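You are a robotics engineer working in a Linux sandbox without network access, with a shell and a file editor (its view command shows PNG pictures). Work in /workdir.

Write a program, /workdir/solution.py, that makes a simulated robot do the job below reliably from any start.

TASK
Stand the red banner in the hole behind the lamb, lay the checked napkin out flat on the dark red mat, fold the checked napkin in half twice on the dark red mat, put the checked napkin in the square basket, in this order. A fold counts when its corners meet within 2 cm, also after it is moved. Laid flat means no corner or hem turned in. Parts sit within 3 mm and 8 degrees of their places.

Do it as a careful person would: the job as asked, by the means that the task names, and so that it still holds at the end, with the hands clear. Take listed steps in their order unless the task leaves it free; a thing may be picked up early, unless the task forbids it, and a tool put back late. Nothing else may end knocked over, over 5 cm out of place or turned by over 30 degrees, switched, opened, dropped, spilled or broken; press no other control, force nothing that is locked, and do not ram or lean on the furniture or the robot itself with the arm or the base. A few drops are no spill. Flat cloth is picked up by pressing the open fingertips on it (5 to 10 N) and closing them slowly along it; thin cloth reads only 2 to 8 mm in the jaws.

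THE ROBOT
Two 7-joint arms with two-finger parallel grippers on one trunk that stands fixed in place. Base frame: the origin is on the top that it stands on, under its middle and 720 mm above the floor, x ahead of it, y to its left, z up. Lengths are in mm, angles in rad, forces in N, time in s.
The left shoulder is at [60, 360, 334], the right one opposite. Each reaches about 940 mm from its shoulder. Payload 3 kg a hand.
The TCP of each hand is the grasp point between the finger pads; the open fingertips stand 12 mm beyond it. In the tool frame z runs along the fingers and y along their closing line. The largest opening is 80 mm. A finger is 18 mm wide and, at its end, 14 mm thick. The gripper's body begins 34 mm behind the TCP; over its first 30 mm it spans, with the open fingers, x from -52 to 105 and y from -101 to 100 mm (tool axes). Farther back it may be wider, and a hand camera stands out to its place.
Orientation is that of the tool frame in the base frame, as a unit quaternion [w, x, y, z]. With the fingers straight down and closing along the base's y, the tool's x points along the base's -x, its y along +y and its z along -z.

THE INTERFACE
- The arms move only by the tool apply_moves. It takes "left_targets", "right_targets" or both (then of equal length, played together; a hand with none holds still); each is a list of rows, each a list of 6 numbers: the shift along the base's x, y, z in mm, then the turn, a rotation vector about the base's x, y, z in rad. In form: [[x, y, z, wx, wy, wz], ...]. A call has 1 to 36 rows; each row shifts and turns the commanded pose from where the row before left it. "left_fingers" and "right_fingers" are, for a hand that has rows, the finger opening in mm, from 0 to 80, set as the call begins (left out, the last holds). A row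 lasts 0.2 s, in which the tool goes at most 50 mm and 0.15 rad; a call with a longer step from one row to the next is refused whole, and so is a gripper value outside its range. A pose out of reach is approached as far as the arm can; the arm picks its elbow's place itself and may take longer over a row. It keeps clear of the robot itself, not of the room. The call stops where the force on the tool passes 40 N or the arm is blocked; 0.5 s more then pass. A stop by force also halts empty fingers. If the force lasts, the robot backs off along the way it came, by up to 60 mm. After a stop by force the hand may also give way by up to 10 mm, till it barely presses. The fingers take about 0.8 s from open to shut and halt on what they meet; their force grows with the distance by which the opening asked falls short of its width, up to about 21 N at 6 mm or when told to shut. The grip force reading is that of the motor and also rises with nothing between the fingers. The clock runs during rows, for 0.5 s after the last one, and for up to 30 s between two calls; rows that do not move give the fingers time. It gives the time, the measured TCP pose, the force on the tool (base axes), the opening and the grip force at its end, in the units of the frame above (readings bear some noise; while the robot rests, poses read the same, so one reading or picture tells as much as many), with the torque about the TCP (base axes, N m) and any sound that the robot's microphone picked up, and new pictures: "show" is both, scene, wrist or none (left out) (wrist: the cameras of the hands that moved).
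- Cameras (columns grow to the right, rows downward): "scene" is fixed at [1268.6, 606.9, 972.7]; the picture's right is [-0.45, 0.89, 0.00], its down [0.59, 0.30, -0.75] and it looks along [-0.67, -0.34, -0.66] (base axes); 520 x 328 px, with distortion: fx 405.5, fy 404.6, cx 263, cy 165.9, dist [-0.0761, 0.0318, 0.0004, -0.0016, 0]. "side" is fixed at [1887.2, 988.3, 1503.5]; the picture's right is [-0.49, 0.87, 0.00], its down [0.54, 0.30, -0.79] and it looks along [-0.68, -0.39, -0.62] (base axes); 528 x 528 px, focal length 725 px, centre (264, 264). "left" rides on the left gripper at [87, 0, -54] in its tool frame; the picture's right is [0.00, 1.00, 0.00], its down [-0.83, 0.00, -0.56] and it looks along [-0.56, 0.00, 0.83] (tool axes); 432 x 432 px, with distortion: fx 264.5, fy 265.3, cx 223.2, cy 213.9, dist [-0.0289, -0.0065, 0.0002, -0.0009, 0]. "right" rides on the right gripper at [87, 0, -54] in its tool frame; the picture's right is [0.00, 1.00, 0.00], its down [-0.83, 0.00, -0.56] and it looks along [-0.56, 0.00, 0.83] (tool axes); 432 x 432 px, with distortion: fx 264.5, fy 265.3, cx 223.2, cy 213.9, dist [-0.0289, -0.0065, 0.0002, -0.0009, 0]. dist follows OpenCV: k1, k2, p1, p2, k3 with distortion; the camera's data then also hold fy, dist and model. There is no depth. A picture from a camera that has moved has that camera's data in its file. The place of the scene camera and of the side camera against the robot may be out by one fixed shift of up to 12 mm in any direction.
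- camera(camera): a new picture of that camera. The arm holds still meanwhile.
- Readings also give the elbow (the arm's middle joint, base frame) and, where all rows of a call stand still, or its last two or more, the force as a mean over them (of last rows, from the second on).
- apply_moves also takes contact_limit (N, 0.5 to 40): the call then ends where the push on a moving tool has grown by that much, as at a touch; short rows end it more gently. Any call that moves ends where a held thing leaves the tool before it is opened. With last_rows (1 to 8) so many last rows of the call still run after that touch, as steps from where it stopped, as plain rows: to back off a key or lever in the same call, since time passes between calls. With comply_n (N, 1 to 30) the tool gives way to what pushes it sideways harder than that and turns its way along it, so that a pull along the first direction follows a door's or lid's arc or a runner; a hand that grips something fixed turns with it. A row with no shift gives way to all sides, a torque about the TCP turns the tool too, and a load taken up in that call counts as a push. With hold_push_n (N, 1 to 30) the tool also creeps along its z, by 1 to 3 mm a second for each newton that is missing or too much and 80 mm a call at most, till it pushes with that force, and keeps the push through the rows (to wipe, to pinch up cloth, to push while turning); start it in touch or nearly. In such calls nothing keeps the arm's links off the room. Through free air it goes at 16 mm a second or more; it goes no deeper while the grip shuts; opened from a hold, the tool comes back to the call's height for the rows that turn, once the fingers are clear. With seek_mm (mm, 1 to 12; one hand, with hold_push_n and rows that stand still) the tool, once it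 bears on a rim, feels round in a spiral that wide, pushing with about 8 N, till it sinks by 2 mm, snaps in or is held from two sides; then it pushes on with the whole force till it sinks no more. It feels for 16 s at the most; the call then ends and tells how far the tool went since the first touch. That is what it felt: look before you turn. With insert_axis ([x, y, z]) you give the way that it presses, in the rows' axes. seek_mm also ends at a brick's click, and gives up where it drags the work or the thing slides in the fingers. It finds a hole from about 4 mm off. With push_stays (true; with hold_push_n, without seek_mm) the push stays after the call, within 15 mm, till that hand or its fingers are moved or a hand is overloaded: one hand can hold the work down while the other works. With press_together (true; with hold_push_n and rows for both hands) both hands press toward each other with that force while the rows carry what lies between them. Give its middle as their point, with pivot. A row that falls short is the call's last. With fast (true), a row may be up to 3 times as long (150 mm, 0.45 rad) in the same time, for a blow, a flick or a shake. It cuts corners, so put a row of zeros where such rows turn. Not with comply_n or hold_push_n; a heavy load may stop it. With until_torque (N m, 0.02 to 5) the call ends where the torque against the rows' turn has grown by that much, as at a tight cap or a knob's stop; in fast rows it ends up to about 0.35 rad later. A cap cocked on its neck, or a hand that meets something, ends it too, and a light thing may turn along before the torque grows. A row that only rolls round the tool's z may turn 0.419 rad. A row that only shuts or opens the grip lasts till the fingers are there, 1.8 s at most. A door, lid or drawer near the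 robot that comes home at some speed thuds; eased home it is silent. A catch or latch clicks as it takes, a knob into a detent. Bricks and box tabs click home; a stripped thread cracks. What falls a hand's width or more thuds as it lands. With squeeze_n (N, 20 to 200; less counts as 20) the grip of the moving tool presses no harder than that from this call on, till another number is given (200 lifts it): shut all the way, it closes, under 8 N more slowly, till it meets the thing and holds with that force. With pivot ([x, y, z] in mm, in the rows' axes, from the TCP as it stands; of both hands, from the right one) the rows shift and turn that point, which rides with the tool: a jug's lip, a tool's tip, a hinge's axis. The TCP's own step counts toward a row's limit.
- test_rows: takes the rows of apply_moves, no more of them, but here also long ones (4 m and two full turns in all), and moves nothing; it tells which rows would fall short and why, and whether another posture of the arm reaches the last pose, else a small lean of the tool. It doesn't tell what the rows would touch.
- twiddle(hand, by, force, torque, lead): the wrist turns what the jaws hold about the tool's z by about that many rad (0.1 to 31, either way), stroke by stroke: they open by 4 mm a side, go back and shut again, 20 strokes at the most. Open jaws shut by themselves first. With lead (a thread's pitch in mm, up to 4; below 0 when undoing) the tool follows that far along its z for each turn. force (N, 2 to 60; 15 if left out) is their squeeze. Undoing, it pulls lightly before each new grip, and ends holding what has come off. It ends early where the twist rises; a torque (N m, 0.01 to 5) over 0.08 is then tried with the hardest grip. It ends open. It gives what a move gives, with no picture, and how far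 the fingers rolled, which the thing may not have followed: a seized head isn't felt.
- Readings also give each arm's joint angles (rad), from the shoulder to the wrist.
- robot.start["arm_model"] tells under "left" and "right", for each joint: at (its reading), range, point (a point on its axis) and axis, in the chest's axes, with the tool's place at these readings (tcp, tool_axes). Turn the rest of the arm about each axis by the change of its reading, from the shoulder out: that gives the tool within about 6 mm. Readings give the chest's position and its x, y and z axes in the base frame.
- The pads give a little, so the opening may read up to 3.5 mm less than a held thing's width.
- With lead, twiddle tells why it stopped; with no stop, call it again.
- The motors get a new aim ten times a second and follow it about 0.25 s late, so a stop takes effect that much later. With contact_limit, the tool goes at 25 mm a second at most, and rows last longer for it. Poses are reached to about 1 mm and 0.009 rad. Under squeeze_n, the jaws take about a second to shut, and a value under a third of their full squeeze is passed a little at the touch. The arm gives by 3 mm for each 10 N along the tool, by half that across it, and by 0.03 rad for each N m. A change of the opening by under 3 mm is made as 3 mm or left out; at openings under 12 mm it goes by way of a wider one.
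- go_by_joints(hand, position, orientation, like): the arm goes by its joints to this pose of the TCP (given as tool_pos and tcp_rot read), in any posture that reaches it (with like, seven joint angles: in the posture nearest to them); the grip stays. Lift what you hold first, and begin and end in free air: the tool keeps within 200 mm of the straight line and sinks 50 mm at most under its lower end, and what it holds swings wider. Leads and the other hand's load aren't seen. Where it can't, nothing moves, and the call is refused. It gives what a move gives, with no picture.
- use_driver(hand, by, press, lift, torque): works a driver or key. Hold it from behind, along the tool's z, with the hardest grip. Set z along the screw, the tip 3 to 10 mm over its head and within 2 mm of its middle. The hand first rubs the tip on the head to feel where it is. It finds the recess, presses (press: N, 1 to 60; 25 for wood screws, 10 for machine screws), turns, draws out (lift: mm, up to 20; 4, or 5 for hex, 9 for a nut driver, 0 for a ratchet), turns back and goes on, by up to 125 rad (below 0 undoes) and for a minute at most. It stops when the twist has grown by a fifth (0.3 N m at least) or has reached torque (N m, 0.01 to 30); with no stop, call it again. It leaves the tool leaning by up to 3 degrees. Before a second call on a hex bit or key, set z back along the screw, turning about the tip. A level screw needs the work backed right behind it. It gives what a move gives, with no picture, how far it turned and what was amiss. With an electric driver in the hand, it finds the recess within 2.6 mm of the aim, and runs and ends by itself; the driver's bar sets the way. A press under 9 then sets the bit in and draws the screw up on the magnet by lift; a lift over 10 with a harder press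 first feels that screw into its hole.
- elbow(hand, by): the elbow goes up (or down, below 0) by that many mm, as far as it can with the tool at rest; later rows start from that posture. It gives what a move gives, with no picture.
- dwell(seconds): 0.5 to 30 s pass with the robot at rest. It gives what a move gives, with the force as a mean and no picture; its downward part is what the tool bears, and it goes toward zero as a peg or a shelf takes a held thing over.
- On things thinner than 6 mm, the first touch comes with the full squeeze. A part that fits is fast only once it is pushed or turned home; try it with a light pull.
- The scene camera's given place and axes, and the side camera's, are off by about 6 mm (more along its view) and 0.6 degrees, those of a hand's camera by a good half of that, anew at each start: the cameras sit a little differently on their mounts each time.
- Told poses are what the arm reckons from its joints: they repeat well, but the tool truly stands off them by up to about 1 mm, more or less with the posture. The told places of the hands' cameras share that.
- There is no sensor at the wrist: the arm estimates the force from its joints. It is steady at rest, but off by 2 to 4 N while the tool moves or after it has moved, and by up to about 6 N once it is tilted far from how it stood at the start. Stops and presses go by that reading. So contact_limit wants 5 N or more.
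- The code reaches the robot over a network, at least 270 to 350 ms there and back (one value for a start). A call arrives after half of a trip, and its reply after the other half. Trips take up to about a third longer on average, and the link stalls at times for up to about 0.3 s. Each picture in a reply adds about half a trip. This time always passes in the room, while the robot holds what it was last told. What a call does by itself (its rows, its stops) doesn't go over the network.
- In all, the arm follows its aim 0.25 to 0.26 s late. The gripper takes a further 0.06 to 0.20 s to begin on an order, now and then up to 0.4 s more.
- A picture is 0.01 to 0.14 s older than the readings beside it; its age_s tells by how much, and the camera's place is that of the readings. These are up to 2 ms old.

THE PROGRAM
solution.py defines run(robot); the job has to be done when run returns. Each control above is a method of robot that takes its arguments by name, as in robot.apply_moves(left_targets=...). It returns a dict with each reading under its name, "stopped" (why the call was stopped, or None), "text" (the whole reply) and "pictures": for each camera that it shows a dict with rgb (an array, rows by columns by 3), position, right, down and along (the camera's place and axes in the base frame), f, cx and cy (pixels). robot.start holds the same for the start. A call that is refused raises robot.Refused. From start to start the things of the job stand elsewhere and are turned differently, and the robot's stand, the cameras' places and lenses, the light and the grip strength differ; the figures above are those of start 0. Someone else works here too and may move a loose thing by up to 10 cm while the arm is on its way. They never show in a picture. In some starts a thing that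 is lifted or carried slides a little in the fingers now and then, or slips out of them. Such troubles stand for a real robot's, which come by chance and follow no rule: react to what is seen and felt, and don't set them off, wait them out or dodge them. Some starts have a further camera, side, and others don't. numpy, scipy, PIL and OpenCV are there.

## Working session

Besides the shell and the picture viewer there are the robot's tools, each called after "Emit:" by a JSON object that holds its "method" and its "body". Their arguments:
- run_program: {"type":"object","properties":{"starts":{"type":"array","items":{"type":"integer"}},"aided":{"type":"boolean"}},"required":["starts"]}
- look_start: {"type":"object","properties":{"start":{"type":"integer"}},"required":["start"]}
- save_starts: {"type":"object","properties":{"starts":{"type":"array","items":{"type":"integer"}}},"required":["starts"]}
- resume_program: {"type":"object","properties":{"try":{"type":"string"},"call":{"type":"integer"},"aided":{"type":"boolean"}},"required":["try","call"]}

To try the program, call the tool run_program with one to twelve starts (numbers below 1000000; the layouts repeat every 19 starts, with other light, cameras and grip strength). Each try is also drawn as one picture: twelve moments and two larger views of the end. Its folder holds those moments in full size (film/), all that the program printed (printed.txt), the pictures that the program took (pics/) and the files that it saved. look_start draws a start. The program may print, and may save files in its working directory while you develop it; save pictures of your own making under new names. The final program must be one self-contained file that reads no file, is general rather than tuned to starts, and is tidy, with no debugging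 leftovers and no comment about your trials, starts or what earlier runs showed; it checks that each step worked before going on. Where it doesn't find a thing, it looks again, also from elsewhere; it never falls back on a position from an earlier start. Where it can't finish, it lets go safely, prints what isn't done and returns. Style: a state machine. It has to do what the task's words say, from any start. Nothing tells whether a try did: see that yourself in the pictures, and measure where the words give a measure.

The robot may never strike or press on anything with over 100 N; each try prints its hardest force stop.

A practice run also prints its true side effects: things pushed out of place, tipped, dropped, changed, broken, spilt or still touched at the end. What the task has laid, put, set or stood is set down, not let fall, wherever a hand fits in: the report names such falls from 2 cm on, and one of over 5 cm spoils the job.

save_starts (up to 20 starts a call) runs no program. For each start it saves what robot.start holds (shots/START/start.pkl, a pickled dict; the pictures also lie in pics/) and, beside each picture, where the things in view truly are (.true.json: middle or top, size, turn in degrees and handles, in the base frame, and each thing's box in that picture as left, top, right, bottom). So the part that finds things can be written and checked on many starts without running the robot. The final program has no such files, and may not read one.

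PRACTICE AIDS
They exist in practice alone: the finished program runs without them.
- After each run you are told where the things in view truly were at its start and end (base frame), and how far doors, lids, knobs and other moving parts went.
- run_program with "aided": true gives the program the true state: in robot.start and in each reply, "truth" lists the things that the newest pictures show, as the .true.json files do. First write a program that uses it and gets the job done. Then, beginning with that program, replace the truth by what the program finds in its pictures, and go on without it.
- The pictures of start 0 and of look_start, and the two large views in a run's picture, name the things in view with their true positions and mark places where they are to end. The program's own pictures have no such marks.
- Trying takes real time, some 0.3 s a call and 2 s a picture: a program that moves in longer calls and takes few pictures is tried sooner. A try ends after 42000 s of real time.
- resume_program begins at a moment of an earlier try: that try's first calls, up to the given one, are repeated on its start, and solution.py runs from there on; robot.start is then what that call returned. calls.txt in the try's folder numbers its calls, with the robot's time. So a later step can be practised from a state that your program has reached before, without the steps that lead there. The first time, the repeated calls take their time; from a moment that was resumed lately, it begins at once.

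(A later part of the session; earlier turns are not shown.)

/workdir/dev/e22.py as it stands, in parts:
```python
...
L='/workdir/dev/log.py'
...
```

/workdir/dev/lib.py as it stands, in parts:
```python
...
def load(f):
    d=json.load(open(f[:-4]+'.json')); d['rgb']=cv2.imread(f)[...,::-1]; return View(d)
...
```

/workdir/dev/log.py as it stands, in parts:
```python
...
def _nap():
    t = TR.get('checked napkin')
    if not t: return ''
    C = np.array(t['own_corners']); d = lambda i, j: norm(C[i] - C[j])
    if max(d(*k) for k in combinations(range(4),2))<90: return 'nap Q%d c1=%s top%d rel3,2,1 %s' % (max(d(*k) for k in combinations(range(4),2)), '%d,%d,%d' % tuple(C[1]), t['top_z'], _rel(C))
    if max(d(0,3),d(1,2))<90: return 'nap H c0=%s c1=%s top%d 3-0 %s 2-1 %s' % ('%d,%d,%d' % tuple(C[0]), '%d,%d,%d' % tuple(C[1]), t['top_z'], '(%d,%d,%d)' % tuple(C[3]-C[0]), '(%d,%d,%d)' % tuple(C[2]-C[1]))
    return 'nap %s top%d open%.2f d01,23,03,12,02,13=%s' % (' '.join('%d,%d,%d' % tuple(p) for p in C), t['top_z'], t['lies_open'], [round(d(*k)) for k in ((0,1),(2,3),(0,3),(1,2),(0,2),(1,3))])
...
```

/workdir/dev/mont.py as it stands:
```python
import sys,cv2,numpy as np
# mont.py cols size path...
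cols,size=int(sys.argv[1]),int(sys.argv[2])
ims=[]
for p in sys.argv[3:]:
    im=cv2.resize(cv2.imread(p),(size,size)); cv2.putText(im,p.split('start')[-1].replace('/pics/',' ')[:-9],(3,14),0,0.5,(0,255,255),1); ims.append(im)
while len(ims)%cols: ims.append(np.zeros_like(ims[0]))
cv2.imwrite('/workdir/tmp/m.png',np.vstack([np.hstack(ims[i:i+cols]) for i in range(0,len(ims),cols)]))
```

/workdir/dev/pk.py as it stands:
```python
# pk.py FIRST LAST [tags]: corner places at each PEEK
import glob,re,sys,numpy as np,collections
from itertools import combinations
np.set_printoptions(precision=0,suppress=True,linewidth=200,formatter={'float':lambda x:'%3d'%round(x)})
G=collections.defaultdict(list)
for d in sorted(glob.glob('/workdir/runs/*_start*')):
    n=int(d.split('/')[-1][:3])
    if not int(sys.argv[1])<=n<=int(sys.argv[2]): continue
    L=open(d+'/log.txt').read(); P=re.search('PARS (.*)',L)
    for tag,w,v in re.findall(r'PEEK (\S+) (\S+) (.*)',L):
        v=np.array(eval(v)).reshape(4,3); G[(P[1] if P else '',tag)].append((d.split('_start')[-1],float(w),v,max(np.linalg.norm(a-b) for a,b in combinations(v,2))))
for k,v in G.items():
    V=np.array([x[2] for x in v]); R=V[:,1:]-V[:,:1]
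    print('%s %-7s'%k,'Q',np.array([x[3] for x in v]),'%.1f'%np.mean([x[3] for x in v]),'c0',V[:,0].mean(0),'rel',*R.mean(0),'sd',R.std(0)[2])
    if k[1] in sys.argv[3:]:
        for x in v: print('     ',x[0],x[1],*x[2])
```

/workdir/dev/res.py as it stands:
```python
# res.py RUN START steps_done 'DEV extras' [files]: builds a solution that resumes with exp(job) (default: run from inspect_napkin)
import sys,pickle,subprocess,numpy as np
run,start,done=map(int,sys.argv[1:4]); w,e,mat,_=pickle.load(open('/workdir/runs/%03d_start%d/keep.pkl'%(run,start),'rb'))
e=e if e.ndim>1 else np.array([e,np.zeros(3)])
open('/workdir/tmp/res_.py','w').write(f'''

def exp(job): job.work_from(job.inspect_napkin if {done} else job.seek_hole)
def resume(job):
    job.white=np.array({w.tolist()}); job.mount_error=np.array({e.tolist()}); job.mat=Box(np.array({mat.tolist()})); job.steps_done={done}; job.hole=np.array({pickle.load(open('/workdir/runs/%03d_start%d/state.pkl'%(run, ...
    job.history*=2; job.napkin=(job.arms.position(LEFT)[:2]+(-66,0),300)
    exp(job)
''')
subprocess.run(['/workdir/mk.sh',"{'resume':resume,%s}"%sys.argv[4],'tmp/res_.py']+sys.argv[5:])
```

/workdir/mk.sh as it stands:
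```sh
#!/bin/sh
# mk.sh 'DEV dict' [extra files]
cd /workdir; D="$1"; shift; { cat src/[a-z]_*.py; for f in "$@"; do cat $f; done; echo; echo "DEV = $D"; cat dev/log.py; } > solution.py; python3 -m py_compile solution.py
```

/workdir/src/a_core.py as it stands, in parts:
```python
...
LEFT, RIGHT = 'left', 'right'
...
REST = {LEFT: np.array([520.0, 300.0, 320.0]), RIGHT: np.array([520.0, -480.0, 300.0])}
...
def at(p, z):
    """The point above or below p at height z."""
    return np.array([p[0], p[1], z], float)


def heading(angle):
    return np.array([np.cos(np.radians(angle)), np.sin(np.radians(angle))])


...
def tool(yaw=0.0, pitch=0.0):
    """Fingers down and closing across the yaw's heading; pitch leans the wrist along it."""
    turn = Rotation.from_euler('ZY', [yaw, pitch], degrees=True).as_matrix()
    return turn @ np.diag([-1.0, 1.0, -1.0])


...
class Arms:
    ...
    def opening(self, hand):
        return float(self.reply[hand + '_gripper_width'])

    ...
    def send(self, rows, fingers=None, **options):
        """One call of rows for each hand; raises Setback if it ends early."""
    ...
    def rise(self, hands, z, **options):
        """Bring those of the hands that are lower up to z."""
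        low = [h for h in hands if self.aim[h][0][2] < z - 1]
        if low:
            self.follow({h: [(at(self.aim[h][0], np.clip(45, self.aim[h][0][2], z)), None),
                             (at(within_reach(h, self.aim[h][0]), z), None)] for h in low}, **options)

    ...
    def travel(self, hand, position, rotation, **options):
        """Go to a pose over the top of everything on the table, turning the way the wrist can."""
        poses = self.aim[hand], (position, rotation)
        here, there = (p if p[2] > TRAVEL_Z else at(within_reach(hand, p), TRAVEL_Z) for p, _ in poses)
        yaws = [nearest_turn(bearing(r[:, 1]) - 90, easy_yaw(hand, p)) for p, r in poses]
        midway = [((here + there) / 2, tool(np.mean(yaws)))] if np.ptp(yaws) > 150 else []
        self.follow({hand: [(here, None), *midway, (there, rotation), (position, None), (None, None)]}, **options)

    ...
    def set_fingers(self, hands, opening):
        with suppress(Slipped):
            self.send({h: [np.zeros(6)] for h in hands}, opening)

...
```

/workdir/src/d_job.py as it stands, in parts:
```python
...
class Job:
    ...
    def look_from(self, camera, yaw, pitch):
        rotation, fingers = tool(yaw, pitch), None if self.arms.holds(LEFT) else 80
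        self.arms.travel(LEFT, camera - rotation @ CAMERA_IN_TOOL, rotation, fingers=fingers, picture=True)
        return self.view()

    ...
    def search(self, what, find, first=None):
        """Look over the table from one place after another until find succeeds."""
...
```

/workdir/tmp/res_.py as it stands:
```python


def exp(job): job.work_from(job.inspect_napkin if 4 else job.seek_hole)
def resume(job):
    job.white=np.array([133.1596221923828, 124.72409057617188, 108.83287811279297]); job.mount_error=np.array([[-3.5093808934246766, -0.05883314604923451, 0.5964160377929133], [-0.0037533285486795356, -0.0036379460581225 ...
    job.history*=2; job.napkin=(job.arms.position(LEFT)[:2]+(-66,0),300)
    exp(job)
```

```bash
cd /workdir; cp tmp/final_180.py solution.py; python3 dev/pk.py 182 182 grip hang back open
```

```text
 mat     Q [ 18   8  16  12   9  11  11   9   9] 11.4 c0 [-110 122 -201] rel [ -4  -4  -3] [ -5  -6  -1] [ -5  -6   4] sd [  2   3   6]
 grip    Q [ 22  10   8  12  11   8   9   8  11] 11.0 c0 [ -5   5  -5] rel [  2  -3  -4] [  2  -3  -3] [  1  -3   1] sd [  2   2   8]
      390 2.7 [ -4   4  -5] [ -4   3 -13] [ -6   5 -10] [ -5   5   9]
      391 2.2 [ -2   4 -12] [  0   2  -2] [  0   1  -4] [ -1   1  -7]
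      392 2.8 [ -4   5 -12] [ -4   5  -8] [  1   0  -9] [ -4   3  -6]
      394 2.7 [ -6   7  -3] [ -3   2 -11] [ -4   3 -11] [ -3   2 -13]
      395 3.2 [ -6   7   1] [ -2   2  -8] [ -4   3  -8] [ -4   3  -6]
      396 2.5 [ -5   6  -4] [ -1   1  -9] [ -4   4 -11] [ -3   3  -7]
      397 2.5 [ -2   3  -5] [ -3   2  -5] [ -1   0  -2] [ -2   1   4]
      398 3.1 [ -5   6  -5] [ -3   2 -12] [ -4   3 -12] [ -3   1  -8]
      399 2.7 [ -6   7  -3] [ -3   2 -12] [ -4   3 -12] [ -3   2  -8]
 turned  Q [ 22  10   7  11  12   8  10   8  10] 10.8 c0 [  0   3  -8] rel [  1  -4  -2] [  0  -4  -2] [  0  -2   2] sd [  1   5   6]
 both    Q [ 22  10   8  11  11   7  10   8  11] 10.9 c0 [ -1   4  -8] rel [  1  -4  -2] [  1  -4  -2] [  0  -2   2] sd [  2   5   6]
 hang    Q [ 21  10   6  11  11   7   9   8  11] 10.5 c0 [ -1   4  -8] rel [  1  -4  -2] [  1  -4  -2] [  0  -2   2] sd [  2   5   6]
      390 2.7 [ -1   2  -6] [  0   0 -13] [ -1   3 -11] [ -3  10   6]
      391 2.2 [  2  -1 -13] [  1   1  -3] [  1   0  -5] [  1  -1  -8]
      392 2.8 [  1   0 -14] [  0   3 -11] [  2  -3  -9] [  0   2  -8]
      394 2.7 [ -3   7  -7] [  0  -2 -12] [ -1  -1 -12] [  0  -2 -14]
      395 3.2 [ -3   7  -2] [  0  -1  -8] [  0   0  -9] [ -2   2  -7]
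      396 2.5 [ -2   5  -8] [  0  -2 -10] [ -1   1 -12] [ -1   0  -8]
      397 2.2 [  0   1  -6] [  0   1  -6] [  0   0  -3] [ -1   3   3]
      398 3.1 [ -1   4  -8] [  0  -2 -13] [ -1   0 -13] [ -1   0  -9]
      399 2.7 [ -2   6  -6] [  0  -2 -12] [  0   0 -12] [  0   0  -9]
 down    Q [ 23  10   7  12  11   8   9   7  11] 10.9 c0 [ -1   4  -8] rel [  2  -4  -2] [  1  -4  -2] [  0  -2   2] sd [  2   5   6]
 back    Q [ 22  10   7  11  11   8   9   7  11] 10.8 c0 [ -4   5  -6] rel [  2  -3  -3] [  2  -3  -3] [  1  -3   1] sd [  1   2   8]
      390 2.7 [ -4   4  -5] [ -4   4 -13] [ -5   4 -10] [ -5   5   9]
      391 2.2 [ -2   4 -13] [  0   2  -3] [ -1   1  -5] [ -2   2  -8]
      392 2.8 [ -3   4 -13] [ -4   5  -8] [  1   0  -9] [ -4   3  -6]
      394 2.7 [ -6   7  -3] [ -2   2 -12] [ -4   4 -11] [ -3   3 -13]
      395 3.0 [ -5   7   1] [ -2   2  -8] [ -3   3  -8] [ -4   3  -6]
      396 2.5 [ -6   7  -4] [ -2   2  -9] [ -5   4 -11] [ -3   2  -7]
      397 2.2 [ -2   3  -5] [ -2   3  -5] [ -1   0  -2] [ -2   1   4]
      398 3.1 [ -5   6  -6] [ -3   2 -12] [ -4   3 -12] [ -3   2  -9]
      399 2.7 [ -6   7  -3] [ -2   2 -12] [ -4   4 -12] [ -3   3  -8]
 open    Q [ 22  11   9  11  12   9  11  16  11] 12.6 c0 [ -3   9 -11] rel [  0  -4  -3] [ -2  -5  -2] [ -5  -5   0] sd [  3   6   6]
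      390 27.7 [ -3   7 -10] [ -6   3 -15] [-10   4 -12] [ -8  11   5]
      391 28.2 [ -6  -1 -15] [ -2   6  -8] [ -1   4  -7] [ -9   5 -14]
      392 27.7 [  0   7 -14] [ -4   7 -14] [ -2   0 -14] [ -8   2 -14]
      394 27.5 [ -4  13  -8] [ -4   5 -14] [ -4   6 -13] [ -4   4 -14]
      395 28.1 [ -5  12  -8] [ -4   3 -15] [ -5   5 -14] [ -7   5  -9]
      396 27.6 [ -7   8 -12] [ -5   0 -14] [ -7   2 -15] [-12   0 -14]
      397 28.2 [  1   8 -10] [ -1   7 -12] [ -4   2 -11] [ -9   4 -10]
      398 28.0 [ -1  10 -11] [ -4   4 -15] [ -6   4 -15] [ -9  -4 -12]
      399 27.7 [ -5  13  -9] [ -1   6 -14] [ -4   6 -14] [ -8   4 -14]
 free    Q [ 44  11   9  16  23  14  12  12  13] 17.2 c0 [ -4   8 -40] rel [ -1  -4  -2] [ -3  -5  -2] [ -8  -4   5] sd [  4   5  13]
```

```bash
cd /workdir; cat > dev/cu.py <<'EOF'
import glob,re,sys,numpy as np
pat=r'nap Q(\d+) c1=(\S+) top(\d+) rel3,2,1 (\S+)'
rows=[]
for d in sorted(glob.glob('/workdir/runs/*_start*')):
    n=int(d.split('/')[-1][:3])
    if not int(sys.argv[1])<=n<=int(sys.argv[2]) or n in(171,175,181): continue
    try: L=open(d+'/log.txt').read()
    except: continue
    r=[]
    for k,key in (('fold','== fold_again'),('nip','== nip_corners'),('basket','== take_open_edge')):
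        i=L.find(key)
        if i<0: continue
        j=L.find('== check_corners' if k!='fold' else '== inspect_napkin',i)
        a=re.findall(pat,L[j:]) if j>0 else []
        if a: r.append(a[0])
    if len(r)==3: rows.append((int(r[2][0]),eval(r[0][1])[2],d.split('/')[-1].replace('_start',':'),'curl%d'%eval(r[0][1])[2],'mat',r[1][0],r[1][3],'basket',r[2][0],'c1z%d'%eval(r[2][1])[2],'top'+r[2][2],r[2][3]))
for r in sorted(rows):
    if r[0]>=17: print(*r[2:])
print('curl',sorted(r[0] for r in rows if r[1]>=12)); print('flat',sorted(r[0] for r in rows if r[1]<12))
EOF
python3 dev/cu.py 160 182; cat dev/x61.py; cat dev/x62.py | cut -c1-220
```

```text
170:281 curl7 mat 12 (1,-9,-9)(-1,-7,-8)(-1,-8,-4) basket 17 c1z14 top42 (3,-10,-3)(-6,-3,-1)(-13,-3,1)
179:365 curl7 mat 11 (-5,-1,-5)(-7,-8,-1)(-8,-5,0) basket 17 c1z10 top34 (-2,-8,-9)(-8,-6,-9)(-14,-4,-9)
170:285 curl8 mat 11 (-5,-4,-3)(-6,-8,1)(-7,-7,6) basket 17 c1z10 top38 (-2,-4,-3)(-5,-5,-2)(-15,-8,-4)
176:336 curl9 mat 10 (-1,-8,-6)(-2,-6,-6)(-4,-6,4) basket 17 c1z12 top37 (5,-12,-1)(-1,-7,3)(-12,-8,1)
173:303 curl17 mat 15 (-3,1,2)(-3,-4,4)(1,-1,15) basket 17 c1z24 top34 (-6,-7,-5)(-9,-9,6)(-3,3,9)
177:349 curl8 mat 11 (-1,-7,-2)(-5,-2,4)(-4,0,7) basket 18 c1z22 top43 (-4,-9,-4)(-11,-6,1)(-16,-3,8)
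174:307 curl7 mat 11 (-2,-8,-6)(-2,-9,-6)(-4,-8,-4) basket 19 c1z10 top40 (1,-11,-7)(-1,-12,-5)(-12,-13,-7)
174:305 curl8 mat 10 (-6,-6,-6)(-7,-6,-5)(-3,-7,-2) basket 19 c1z19 top36 (-8,-10,-1)(-15,-11,-2)(-17,-8,6)
177:344 curl7 mat 9 (-4,-2,-4)(-4,-6,-5)(-6,-6,-4) basket 20 c1z22 top40 (-2,-8,-3)(-6,-8,-2)(-9,8,9)
182:390 curl19 mat 18 (-5,-4,-5)(-8,-6,4)(-3,-4,13) basket 20 c1z27 top40 (-4,-4,-4)(-8,-1,-2)(-11,5,13)
179:363 curl18 mat 12 (1,3,0)(1,-2,2)(0,-1,12) basket 21 c1z33 top35 (-6,-7,4)(-7,-8,4)(-8,-6,19)
170:283 curl8 mat 11 (-3,-1,-4)(-4,-4,-4)(2,-4,6) basket 22 c1z34 top37 (-4,-4,-6)(-8,-4,-5)(-8,-4,16)
179:366 curl7 mat 17 (-2,-9,-9)(-8,-2,-4)(-6,-2,6) basket 23 c1z25 top45 (-1,-5,-1)(-2,-1,-1)(-16,6,14)
174:312 curl8 mat 9 (1,-5,1)(-4,1,5)(0,3,3) basket 23 c1z19 top41 (-6,-19,-5)(-11,-1,5)(-4,3,4)
179:371 curl8 mat 12 (-2,-6,0)(-5,-5,10)(-3,-3,10) basket 27 c1z10 top49 (-11,-11,0)(-20,-14,5)(-27,-4,0)
174:306 curl16 mat 15 (-3,1,2)(-1,-11,10)(0,-1,9) basket 28 c1z26 top37 (-1,-3,-5)(-9,-23,9)(4,1,11)
170:282 curl20 mat 23 (-1,-6,-3)(-2,-6,-3)(1,-8,20) basket 34 c1z10 top41 (-7,-6,2)(-8,-6,2)(-25,-23,0)
176:339 curl18 mat 11 (-1,-9,0)(-1,-4,8)(-1,-2,9) basket 36 c1z37 top41 (-11,-18,-1)(-25,-9,17)(-17,-1,31)
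178:358 curl18 mat 15 (-3,-3,0)(-6,-14,-2)(-4,-14,3) basket 36 c1z16 top36 (14,-1,0)(-12,4,0)(-22,4,6)
curl [11, 12, 13, 14, 14, 15, 16, 17, 20, 21, 28, 34, 36, 36]
flat [7, 10, 10, 11, 11, 11, 11, 11, 12, 12, 12, 12, 13, 13, 13, 13, 13, 13, 13, 13, 14, 14, 15, 15, 15, 16, 16, 16, 17, 17, 17, 17, 18, 19, 19, 20, 22, 23, 23, 27]

def spread_napkin(self):
    arms, hem = self.arms, self.napkin.best_hem(self.trailing)
    ridge = self.pinch_ridge(hem.corner_grips(), 47)
    ridge.turn, facing = (-90, 0) if nearest_turn(hem.facing - ridge.turn, 0) > 0 else (0, -90)
    place = self.work_place()
    for w in PAR('up', [(-30, 200), (-170, 310), (-170, 310)]): ridge.lead(place, facing, [w], step=25)
    for w in PAR('down', [(-170, 270), (-125, 225), (45, 75)]): ridge.lead(place, facing, [w], step=20)
    ridge.lead(place, facing, [(108, 36), (98, 25), (100, 20), (100, 16), (112, 16)], step=[20, 4, 2, 0.8, 4])
    arms.move_jaws({h: at(38 * heading(facing), 0) for h in BOTH}, 66)
    arms.rise(BOTH, TRAVEL_Z, step=25)
    self.napkin, self.trailing = (place, 425), facing + 180
    self.rest_right_arm(); self.locate_napkin(); print(_nap())
    raise Stop
Job.spread_napkin = spread_napkin

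def exp(job):
    job.block = np.array([430., 240.]); job.basket = Box(np.array([[500,-80.],[720,-80],[720,140],[500,140]])); job.home = job.basket
    job.locate_basket(); job.locate_napkin()
    job.lay_in_basket(); job.rest_right_arm(); job.locate_napkin(); print(_nap())
_lead = Ridge.lead
def lead(self, origin, facing, waypoints, step):
    if not DEV.get('pics'): return _lead(self, origin, facing, waypoints, step=step)
    for w, s in zip(waypoints, np.broadcast_to(step, len(waypoints))): _lead(self, origin, facing, [w], step=s)
Ridge.lead = lead
```

```bash
cd /workdir; L=""; for s in 390 392 394 395 396 398 399 391; do L="$L $(ls runs/182_start$s/pics/*_left.png | tail -4 | head -1)"; done; python3 dev/mont.py 4 380 $L; sed -n '/== fold_again/,$p' runs/182_start393/log.txt | cut -c1-200 | head -30; grep -B4 "== fold_again" runs/182_start393/log.txt | cut -c1-300
```

```text
== fold_again after call 101
  #102 t349 l [471.4, 9.1, 198.8] F[1, 0, 0] w46.0 j0.8 
  #103 t354 r [466.7, -114.9, 198.4] F[0, -1, 1] w46.0 j0.0 
  #104 t356 l [471.1, 9.5, 49.3] F[0, 0, 1] w46.0 j0.6 | r [466.3, -114.9, 48.8] F[0, 0, 2] w46.0 j0.1 
  #105 t359 l [472.0, 8.3, 20.2] F[-2, 1, 3] w46.0 j0.6 | r [468.3, -115.3, 20.6] F[-2, 0, 5] w46.0 j0.1 
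  #106 t362 l [472.1, 8.0, 20.1] F[-1, 0, 3] w1.9 j0.6 | r [468.4, -114.7, 20.6] F[-1, 0, 5] w1.9 j0.2 
  #107 t364 l [471.9, 8.2, 33.8] F[0, -1, 0] w1.9 j0.6 | r [468.2, -115.5, 34.4] F[-1, 1, 0] w1.9 j0.1 
  #108 t366 l [471.6, 8.0, 170.8] F[0, -1, 0] w1.9 j0.8 | r [467.8, -115.1, 170.5] F[-1, 1, 0] w1.9 j0.0 
  #109 t371 l [286.5, -196.7, 170.6] F[1, -2, 1] w1.9 j-0.2 | r [375.1, -284.7, 170.3] F[-2, 3, 0] w1.9 j-0.2 
  #110 t377 l [445.7, -37.1, 22.3] F[3, -2, 1] w1.9 j-0.2 | r [534.9, -124.6, 23.0] F[-3, 1, 2] w1.9 j-0.0 
  #111 t378 l [448.9, -33.3, 22.1] F[0, 0, 1] w14.8 j-0.2 | r [538.4, -121.5, 22.0] F[-1, 0, 1] w14.8 j-0.0 
  #112 t379 l [452.4, -30.0, 22.3] F[0, -1, 1] w28.1 j-0.2 | r [541.8, -118.7, 22.1] F[-1, -1, 1] w27.7 j-0.0 
  #113 t382 l [452.4, -29.1, 200.1] F[0, -1, 1] w28.1 j0.5 | r [541.5, -118.4, 200.2] F[1, 0, -1] w27.7 j-0.1 
== inspect_napkin after call 113
  #114 t387 r [520.8, -479.1, 300.4] F[1, 0, 1] w27.7 j-0.3 
  #115 t391 l [509.2, -126.2, 211.8] F[0, 1, 0] w79.4 j0.4 
      nap H c0=466,-282,5 c1=372,-146,5 top35 3-0 (-65,50,0) 2-1 (-14,10,0)
   seen share 0.348 box [186. 228.] sides [(151, 4, 115), (150, 3, 91), (187, 17, 89), (186, 45, 65)] corners [[563.0, -133.0], [459.0, -24.0], [358.0, -135.0], [463.0, -290.0]]
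  #100 t343 l [531.7, -49.5, 291.0] F[0, 0, 0] w80.2 j0.4 
      nap 625,4,5 617,2,7 320,5,12 325,-5,5 top21 open0.52 d01,23,03,12,02,13=[8, 13, 300, 297, 305, 292]
  #101 t344 l [510.5, -65.1, 297.0] F[0, -1, 0] w80.2 j0.5 
   seen share 0.497 box [312. 160.] sides [(151, 9, 83), (311, 7, 73), (154, 6, 84), (303, 8, 81)] corners [[615.0, -144.0], [628.0, 7.0], [317.0, 8.0], [312.0, -146.0]]
== fold_again after call 101
```

View /workdir/tmp/m.png

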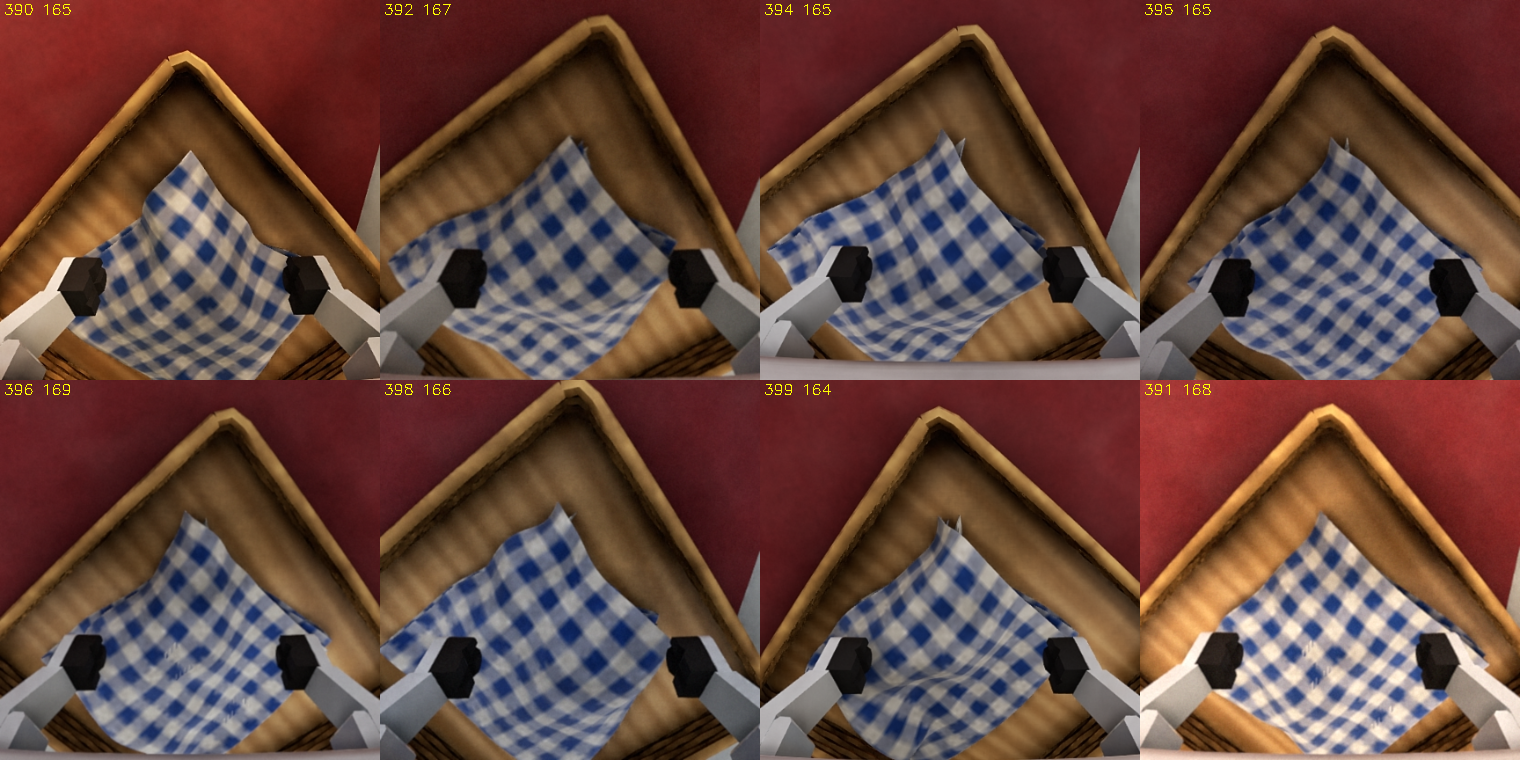

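```bash
cd /workdir; cat > dev/f2.py <<'EOF'
import glob,re,sys,numpy as np,collections
rows=[]
for d in sorted(glob.glob('/workdir/runs/*_start*')):
    n=int(d.split('/')[-1][:3])
    if n<int(sys.argv[1]): continue
    try: L=open(d+'/log.txt').read()
    except: continue
    for blk in L.split('== fold_again')[1:]:
        m=re.search(r'l \[\S+ \S+ (\S+)\] F\[\S+ \S+ (\S+)\] w(\d\.\d) \S+ \| r \[\S+ \S+ (\S+)\] F\[\S+ \S+ (\S+)\] w(\d\.\d) .*\n.*? w(\S+) .*? w(\S+)',blk); q=re.search(r'nap (\S+)',blk[blk.find('== insp'):])
        if m and q: rows.append((float(m[7]),float(m[8]),d.split('/')[-1].replace('_start',':'),q[1],'z',m[1],m[4],'F',m[2],m[5]))
print(len(rows)); print(collections.Counter((r[0],r[1]) for r in rows).most_common())
for r in sorted(rows):
    if r[3][0]!='Q' or int(r[3][1:])>34: print(*r)
print([ (r[0],r[1],r[3]) for r in sorted(rows)[:25]])
print(np.median([[float(r[i]) for i in (5,6,8,9)] for r in rows],0))
EOF
python3 dev/f2.py 150; ls runs/182_start393/pics/*_left.png | tail -8
```

```text
117
[((2.4, 1.8), 10), ((2.3, 1.8), 7), ((2.3, 1.7), 5), ((2.7, 1.8), 5), ((2.2, 1.8), 5), ((2.4, 1.9), 5), ((2.6, 1.9), 5), ((2.7, 1.9), 4), ((2.7, 2.0), 4), ((3.0, 1.9), 3), ((2.0, 1.7), 3), ((2.4, 2.0), 3), ((2.9, 1.9), 3), ((3.4, 1.8), 2), ((3.2, 1.6), 2), ((3.1, 2.0), 2), ((2.4, 1.7), 2), ((3.6, 1.8), 2), ((2.6, 1.8), 2), ((2.8, 1.9), 2), ((2.5, 1.8), 2), ((3.4, 1.9), 2), ((3.2, 1.8), 2), ((2.2, 1.9), 2), ((2.5, 2.0), 2), ((3.5, 1.9), 2), ((4.6, 1.9), 1), ((3.8, 1.9), 1), ((2.9, 2.2), 1), ((2.6, 1.6), 1), ((2.6, 2.0), 1), ((3.6, 1.7), 1), ((2.2, 2.0), 1), ((3.9, 1.8), 1), ((3.5, 1.8), 1), ((2.6, 1.7), 1), ((3.6, 1.6), 1), ((2.5, 1.7), 1), ((3.2, 2.0), 1), ((2.6, 2.1), 1), ((3.4, 2.0), 1), ((3.4, 1.7), 1), ((2.4, 2.1), 1), ((2.5, 1.9), 1), ((2.3, 1.9),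 1), ((2.8, 2.2), 1), ((2.8, 2.0), 1), ((2.3, 2.0), 1), ((4.1, 2.0), 1), ((3.1, 1.7), 1), ((2.2, 2.5), 1), ((2.5, 2.2), 1), ((2.2, 1.7), 1), ((1.9, 1.9), 1), ((3.7, 2.0), 1)]
1.9 1.9 182:393 H z 20.1 20.6 F 3 5
3.1 2.0 167:272 Q37 z 19.8 20.4 F 3 3
[(1.9, 1.9, 'H'), (2.0, 1.7, 'Q21'), (2.0, 1.7, 'Q26'), (2.0, 1.7, 'Q26'), (2.2, 1.7, 'Q30'), (2.2, 1.8, 'Q26'), (2.2, 1.8, 'Q27'), (2.2, 1.8, 'Q25'), (2.2, 1.8, 'Q29'), (2.2, 1.8, 'Q29'), (2.2, 1.9, 'Q29'), (2.2, 1.9, 'Q27'), (2.2, 2.0, 'Q27'), (2.2, 2.5, 'Q17'), (2.3, 1.7, 'Q24'), (2.3, 1.7, 'Q31'), (2.3, 1.7, 'Q24'), (2.3, 1.7, 'Q26'), (2.3, 1.7, 'Q19'), (2.3, 1.8, 'Q27'), (2.3, 1.8, 'Q33'), (2.3, 1.8, 'Q27'), (2.3, 1.8, 'Q29'), (2.3, 1.8, 'Q25'), (2.3, 1.8, 'Q27')]
[20.  20.3  5.   6. ]
runs/182_start393/pics/070_left.png
runs/182_start393/pics/081_left.png
runs/182_start393/pics/088_left.png
runs/182_start393/pics/110_left.png
runs/182_start393/pics/117_left.png
runs/182_start393/pics/134_left.png
runs/182_start393/pics/135_left.png
runs/182_start393/pics/151_left.png
```

```bash
cd /workdir; cat > dev/sc.py <<'EOF'
import sys,glob,cv2,numpy as np,json
rows=[]
for s in sys.argv[2:]:
    r=[]
    for p in sorted(glob.glob(f'/workdir/runs/{sys.argv[1]}_start{s}/pics/*_scene.png'))[1:][3::][:6]:
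        if len(r)==5: break
        J=json.load(open(p[:-4]+'.json')); d=np.array([580,0,70.])-J['position']; z=d@J['along']; u=int(J['cx']+J['f']*(d@J['right'])/z); v=int(J['cy']+J['f']*(d@J['down'])/z)
        r.append(cv2.resize(cv2.imread(p)[v-60:v+60,u-60:u+60],(300,300),interpolation=cv2.INTER_CUBIC))
    rows.append(np.hstack(r))
cv2.imwrite('/workdir/tmp/m.png',np.vstack(rows))
EOF
python3 dev/sc.py 182 399 394 391; grep -h "nap Q" runs/182_start399/log.txt | cut -c1-40; grep -n "== take_open" runs/182_start39*/log.txt
```

```text
      nap Q24 c1=357,-137,8 top24 rel3,2
      nap Q8 c1=353,-131,10 top26 rel3,2
      nap Q10 c1=357,-129,13 top34 rel3,
      nap Q10 c1=361,-129,14 top49 rel3,
      nap Q10 c1=361,-130,24 top63 rel3,
      nap Q10 c1=461,-31,195 top227 rel3
      nap Q10 c1=516,24,17 top52 rel3,2,
      nap Q10 c1=512,25,16 top49 rel3,2,
      nap Q11 c1=507,22,10 top45 rel3,2,
      nap Q13 c1=502,18,11 top45 rel3,2,
runs/182_start390/log.txt:141:== take_open_edge after call 99
runs/182_start391/log.txt:143:== take_open_edge after call 100
runs/182_start392/log.txt:143:== take_open_edge after call 101
runs/182_start394/log.txt:142:== take_open_edge after call 99
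runs/182_start395/log.txt:142:== take_open_edge after call 100
runs/182_start396/log.txt:144:== take_open_edge after call 102
runs/182_start397/log.txt:142:== take_open_edge after call 99
runs/182_start398/log.txt:141:== take_open_edge after call 99
runs/182_start399/log.txt:140:== take_open_edge after call 98
```

View /workdir/tmp/m.png

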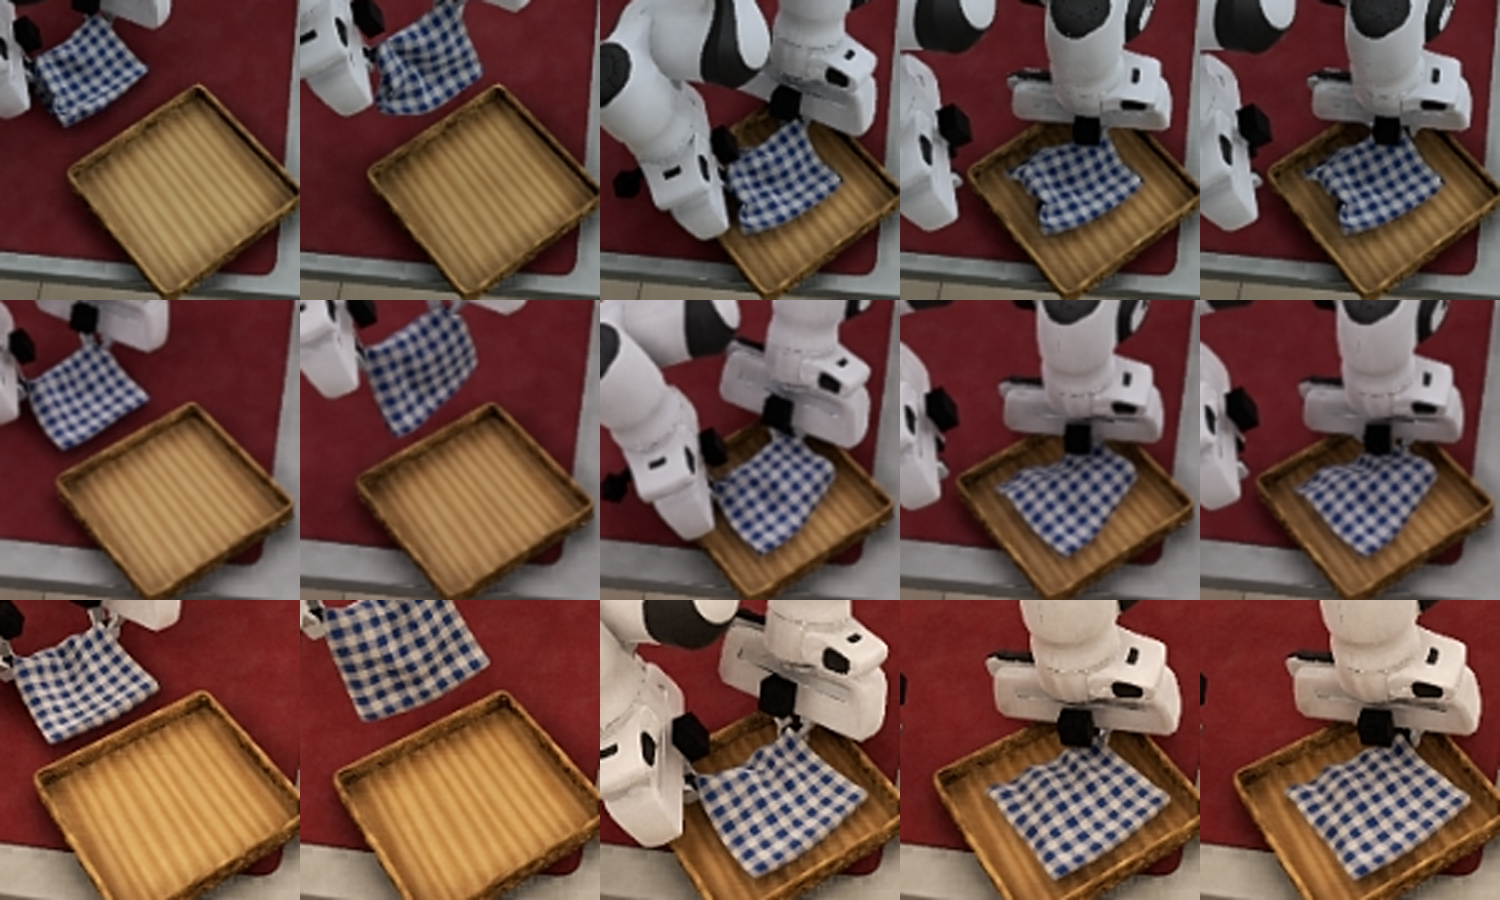

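```bash
cd /workdir; L=""; for s in 386 389; do L="$L $(ls runs/181_start$s/pics/*_left.png | tail -5 | head -2)  $(ls runs/181_start$s/pics/*_left.png | tail -1)"; done; python3 dev/mont.py 3 340 $L; grep "nap Q" runs/181_start386/log.txt | cut -c7-90 | uniq
```

```text
nap Q26 c1=409,-40,5 top35 rel3,2,1 (0,-11,-1)(-1,0,-2)(-18,7,-2)
nap Q16 c1=419,-40,5 top31 rel3,2,1 (-4,-4,-12)(-4,1,-12)(-4,-1,-16)
nap Q20 c1=420,-45,5 top29 rel3,2,1 (-5,-5,-14)(-1,-1,-11)(-1,-3,-20)
nap Q20 c1=420,-45,8 top32 rel3,2,1 (-5,-5,-13)(-1,-1,-11)(-1,-3,-20)
nap Q17 c1=421,-50,15 top48 rel3,2,1 (-4,-13,-9)(-3,-7,-8)(-3,-11,-13)
nap Q18 c1=422,-49,14 top48 rel3,2,1 (-4,-13,-9)(-3,-7,-9)(-3,-11,-14)
nap Q18 c1=422,-49,14 top48 rel3,2,1 (-4,-13,-9)(-2,-8,-9)(-2,-12,-14)
nap Q16 c1=422,-50,53 top80 rel3,2,1 (-5,-12,-10)(-4,-6,-9)(-4,-11,-11)
nap Q16 c1=596,122,24 top50 rel3,2,1 (-6,-11,-10)(-4,-6,-9)(-4,-10,-11)
nap Q16 c1=600,126,21 top47 rel3,2,1 (-6,-12,-10)(-4,-6,-9)(-5,-11,-10)
nap Q16 c1=600,126,21 top47 rel3,2,1 (-6,-11,-10)(-4,-6,-9)(-4,-10,-10)
nap Q15 c1=600,126,21 top47 rel3,2,1 (-6,-11,-9)(-4,-6,-9)(-4,-10,-10)
nap Q25 c1=602,128,10 top42 rel3,2,1 (-10,-11,-9)(-14,-13,-15)(-4,-17,-18)
nap Q25 c1=605,132,10 top42 rel3,2,1 (4,-22,-8)(3,-23,-9)(-6,-23,-9)
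```

View /workdir/tmp/m.png

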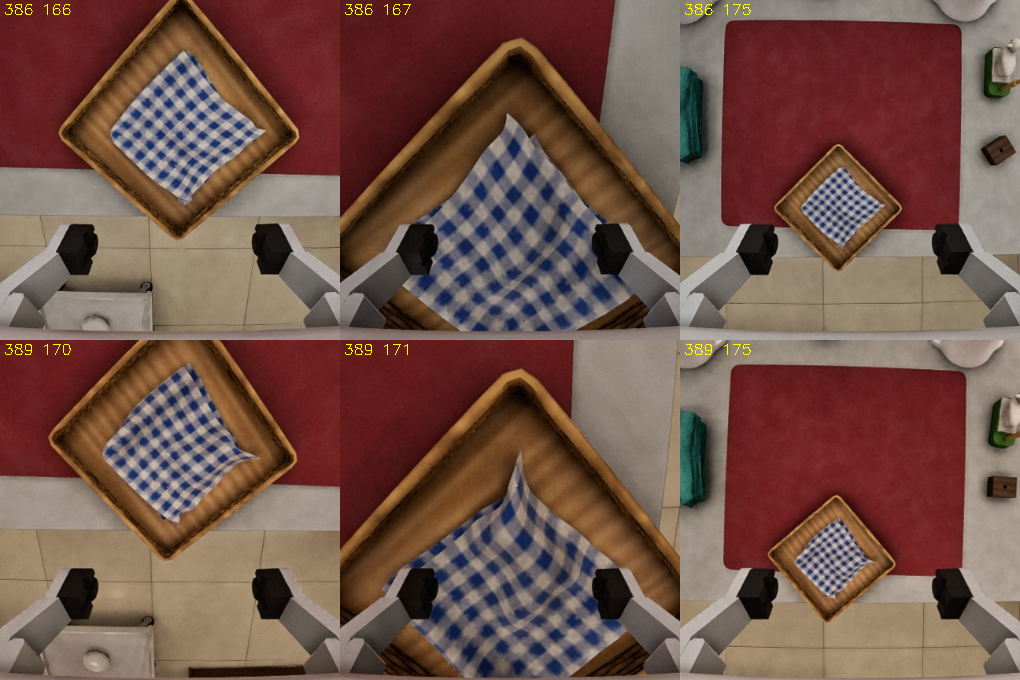

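```bash
cd /workdir; for s in 390 395 398 394; do grep -B2 "PEEK back" runs/182_start$s/log.txt | grep '#' | tail -1 | cut -c1-60; done; cat > dev/x67.py <<'EOF'

def say(job, tag):
    job.arms.send({LEFT: [np.zeros(6)]}, show='scene'); print(tag, 'w%d' % job.arms.opening(LEFT), _nap()[4:].replace('rel3,2,1', ''))
def exp(job):
    arms = job.arms
    arms.set_fingers([LEFT], DEV['w']); say(job, 'open')
    arms.rise([LEFT], 55, step=15); say(job, 'free')
    arms.rise([LEFT], 200); arms.send({LEFT: [np.zeros(6)] * 20}); say(job, 'end')
EOF
python3 dev/res.py 182 390 4 "'w':44" dev/x67.py
```

```text
  #125 t376 l [512.5, 30.1, 24.7] F[0, 0, 3] w2.7 j-0.4 
  #126 t374 l [523.5, 24.8, 24.7] F[1, 2, 2] w3.0 j-0.3 
  #125 t387 l [514.8, 27.5, 24.8] F[0, 0, 0] w3.1 j-0.4 
  #125 t391 l [520.0, 26.1, 24.2] F[2, 0, 0] w2.7 j-0.4 
```

Emit:
{"method": "resume_program", "body": {"try": "182_start390", "call": 125, "aided": true}}

```text
start 390: the program ran to its end; ended at 390 s after 7 calls; force stops 0; side effects: napkin basket was pushed out of place; picture: runs/183_start390/film.png
truly, at the start (base frame, mm): plaster lamb middle [241.0, 214.0, 40.0], turned 162.0 degrees; easter banner middle [447.0, 212.0, 73.0], turned -98.0 degrees; checked napkin middle [599.0, 322.0, 11.0], its own corners [[504.0, 440.0, 1.0], [507.0, 224.0, 1.0], [690.0, 192.0, 1.0], [683.0, 427.0, 1.0]], 48% lying open; dark red mat top [405.0, -152.0, 4.0], turned -91.0 degrees; square basket top [361.0, 413.0, 5.0], turned -90.0 degrees; square basket middle [361.0, 413.0, 15.0], turned -90.0 degrees; banner block middle [451.0, 239.0, 12.0], turned -98.0 degrees; white egg middle [546.0, 742.0, 71.0], turned 0.0 degrees; dark red mat middle [405.0, -152.0, 2.0],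 turned -91.0 degrees; white egg middle [494.0, 794.0, 71.0], turned 0.0 degrees; dye bowl middle [290.0, 750.0, 80.0], turned 0.0 degrees; boiled egg tray middle [520.0, 820.0, 50.0], turned 90.0 degrees
truly, at the end (base frame, mm): plaster lamb middle [241.0, 214.0, 40.0], turned 162.0 degrees; easter banner middle [304.0, 182.0, 71.0], turned -42.0 degrees; checked napkin middle [594.0, 37.0, 20.0], its own corners [[506.0, 35.0, 14.0], [495.0, 30.0, 27.0], [501.0, 26.0, 13.0], [506.0, 28.0, 10.0]], 24% lying open; dark red mat top [405.0, -152.0, 4.0], turned -91.0 degrees; square basket top [602.0, 35.0, 9.0], turned -131.0 degrees; square basket middle [602.0, 35.0, 19.0], turned -131.0 degrees; banner block middle [450.0, 239.0, 12.0], turned -98.0 degrees; dark red mat middle [405.0, -152.0, 2.0], turned -91.0 degrees
open w44 Q21 c1=498,30,30 top42  (-2,-4,-5)(-8,-2,-2)(-6,4,15)
free w44 Q20 c1=495,30,27 top41  (-5,-5,-4)(-10,-3,-1)(-11,4,13)
end w44 Q20 c1=495,30,27 top41  (-5,-5,-4)(-10,-3,-1)(-11,4,13)
t=390 real 19
```

Emit:
{"method": "resume_program", "body": {"try": "182_start394", "call": 125, "aided": true}}

```text
start 394: the program ran to its end; ended at 405 s after 7 calls; force stops 0; side effects: napkin basket was pushed out of place; picture: runs/184_start394/film.png
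truly, at the start (base frame, mm): plaster lamb middle [251.0, 217.0, 40.0], turned -159.0 degrees; easter banner middle [406.0, 202.0, 73.0], turned -100.0 degrees; checked napkin middle [599.0, 322.0, 11.0], its own corners [[504.0, 440.0, 1.0], [507.0, 224.0, 1.0], [690.0, 192.0, 1.0], [683.0, 427.0, 1.0]], 48% lying open; dark red mat top [420.0, -154.0, 4.0], turned -91.0 degrees; square basket top [361.0, 413.0, 5.0], turned -90.0 degrees; square basket middle [361.0, 413.0, 15.0], turned -90.0 degrees; banner block middle [411.0, 229.0, 12.0], turned -100.0 degrees; dark red mat middle [420.0, -154.0, 2.0], turned -91.0 degrees; white egg middle [546.0, 742.0, 71.0], turned 0.0 degrees; dye bowl middle [290.0, 750.0, 80.0], turned 0.0 degrees
truly, at the end (base frame, mm): plaster lamb middle [251.0, 217.0, 40.0], turned -159.0 degrees; easter banner middle [315.0, 217.0, 71.0], turned -37.0 degrees; checked napkin middle [594.0, 18.0, 21.0], its own corners [[508.0, 33.0, 16.0], [513.0, 26.0, 10.0], [513.0, 27.0, 11.0], [514.0, 27.0, 10.0]], 22% lying open; dark red mat top [420.0, -154.0, 4.0], turned -91.0 degrees; square basket top [608.0, 23.0, 9.0], turned -136.0 degrees; square basket middle [608.0, 23.0, 19.0], turned -136.0 degrees; dark red mat middle [420.0, -154.0, 2.0], turned -91.0 degrees; banner block middle [408.0, 229.0, 12.0], turned -99.0 degrees
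open w43 Q10 c1=513,26,10 top47  (0,-8,-6)(-1,-8,-5)(-1,-8,-6)
free w43 Q10 c1=513,26,10 top47  (0,-8,-6)(-1,-8,-5)(-1,-8,-6)
end w43 Q10 c1=513,26,10 top47  (0,-8,-6)(-1,-8,-5)(-1,-8,-6)
t=405 real 17
```

Emit:
{"method": "resume_program", "body": {"try": "180_start374", "call": 158, "aided": true}}

```text
start 374: the program ran to its end; ended at 508 s after 7 calls; force stops 0; side effects: napkin basket was pushed out of place; picture: runs/185_start374/film.png
truly, at the start (base frame, mm): plaster lamb middle [285.0, 226.0, 40.0], turned -171.0 degrees; easter banner middle [445.0, 206.0, 73.0], turned -69.0 degrees; checked napkin middle [599.0, 322.0, 11.0], its own corners [[504.0, 440.0, 1.0], [507.0, 224.0, 1.0], [690.0, 192.0, 1.0], [683.0, 427.0, 1.0]], 48% lying open; dark red mat top [447.0, -157.0, 4.0], turned -90.0 degrees; square basket top [361.0, 413.0, 5.0], turned -90.0 degrees; square basket middle [361.0, 413.0, 15.0], turned -90.0 degrees; white egg middle [546.0, 742.0, 71.0], turned 0.0 degrees; banner block middle [435.0, 232.0, 12.0], turned -69.0 degrees; dark red mat middle [447.0, -157.0, 2.0], turned -90.0 degrees; dye bowl middle [290.0, 750.0, 80.0], turned 0.0 degrees; boiled egg tray middle [520.0, 820.0, 50.0], turned 90.0 degrees
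truly, at the end (base frame, mm): plaster lamb middle [286.0, 226.0, 40.0], turned -171.0 degrees; easter banner middle [355.0, 221.0, 71.0], turned -25.0 degrees; checked napkin middle [571.0, 38.0, 20.0], its own corners [[484.0, 37.0, 10.0], [476.0, 20.0, 26.0], [487.0, 20.0, 12.0], [483.0, 26.0, 10.0]], 24% lying open; dark red mat top [447.0, -157.0, 4.0], turned -90.0 degrees; square basket top [584.0, 37.0, 9.0], turned -131.0 degrees; square basket middle [584.0, 37.0, 19.0], turned -131.0 degrees; dark red mat middle [447.0, -157.0, 2.0], turned -90.0 degrees; banner block middle [435.0, 231.0, 12.0], turned -68.0 degrees
open w43 Q25 c1=477,22,29 top41  (-8,-7,1)(-10,-14,2)(-16,-6,19)
free w43 Q24 c1=476,20,26 top40  (-8,-7,0)(-10,-14,2)(-18,-6,16)
end w43 Q24 c1=476,20,26 top40  (-8,-7,0)(-10,-14,2)(-18,-6,16)
t=508 real 21
```

```bash
cd /workdir; cat > dev/x67.py <<'EOF'

def say(job, tag):
    job.arms.send({LEFT: [np.zeros(6)]}, show='scene'); print(tag, 'w%d' % job.arms.opening(LEFT), _nap()[4:].replace('rel3,2,1', ''))
def side(job, yaws=(-90, 0, 80)):
    tip = np.mean(TR['checked napkin']['own_corners'], 0)[:2] + (15, 0)
    for yaw in yaws: job.look_from(at(tip - 130 * heading(yaw), 95), yaw, -25)
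def exp(job):
    arms = job.arms
    arms.set_fingers([LEFT], DEV['w']); say(job, 'open')
    arms.rise([LEFT], 200); arms.travel(RIGHT, REST[RIGHT], tool()); side(job)
EOF
python3 - <<'EOF'
import re
s=open('/workdir/dev/x67.py').read().replace("job.look_from(at(tip - 130 * heading(yaw), 95), yaw, -25)","job.look_from(at(tip - 130 * heading(yaw), 85), yaw, -25)")
open('/workdir/dev/x67.py','w').write(s)
EOF
python3 dev/res.py 182 390 4 "'w':44" dev/x67.py
```

```text
(no output)
```

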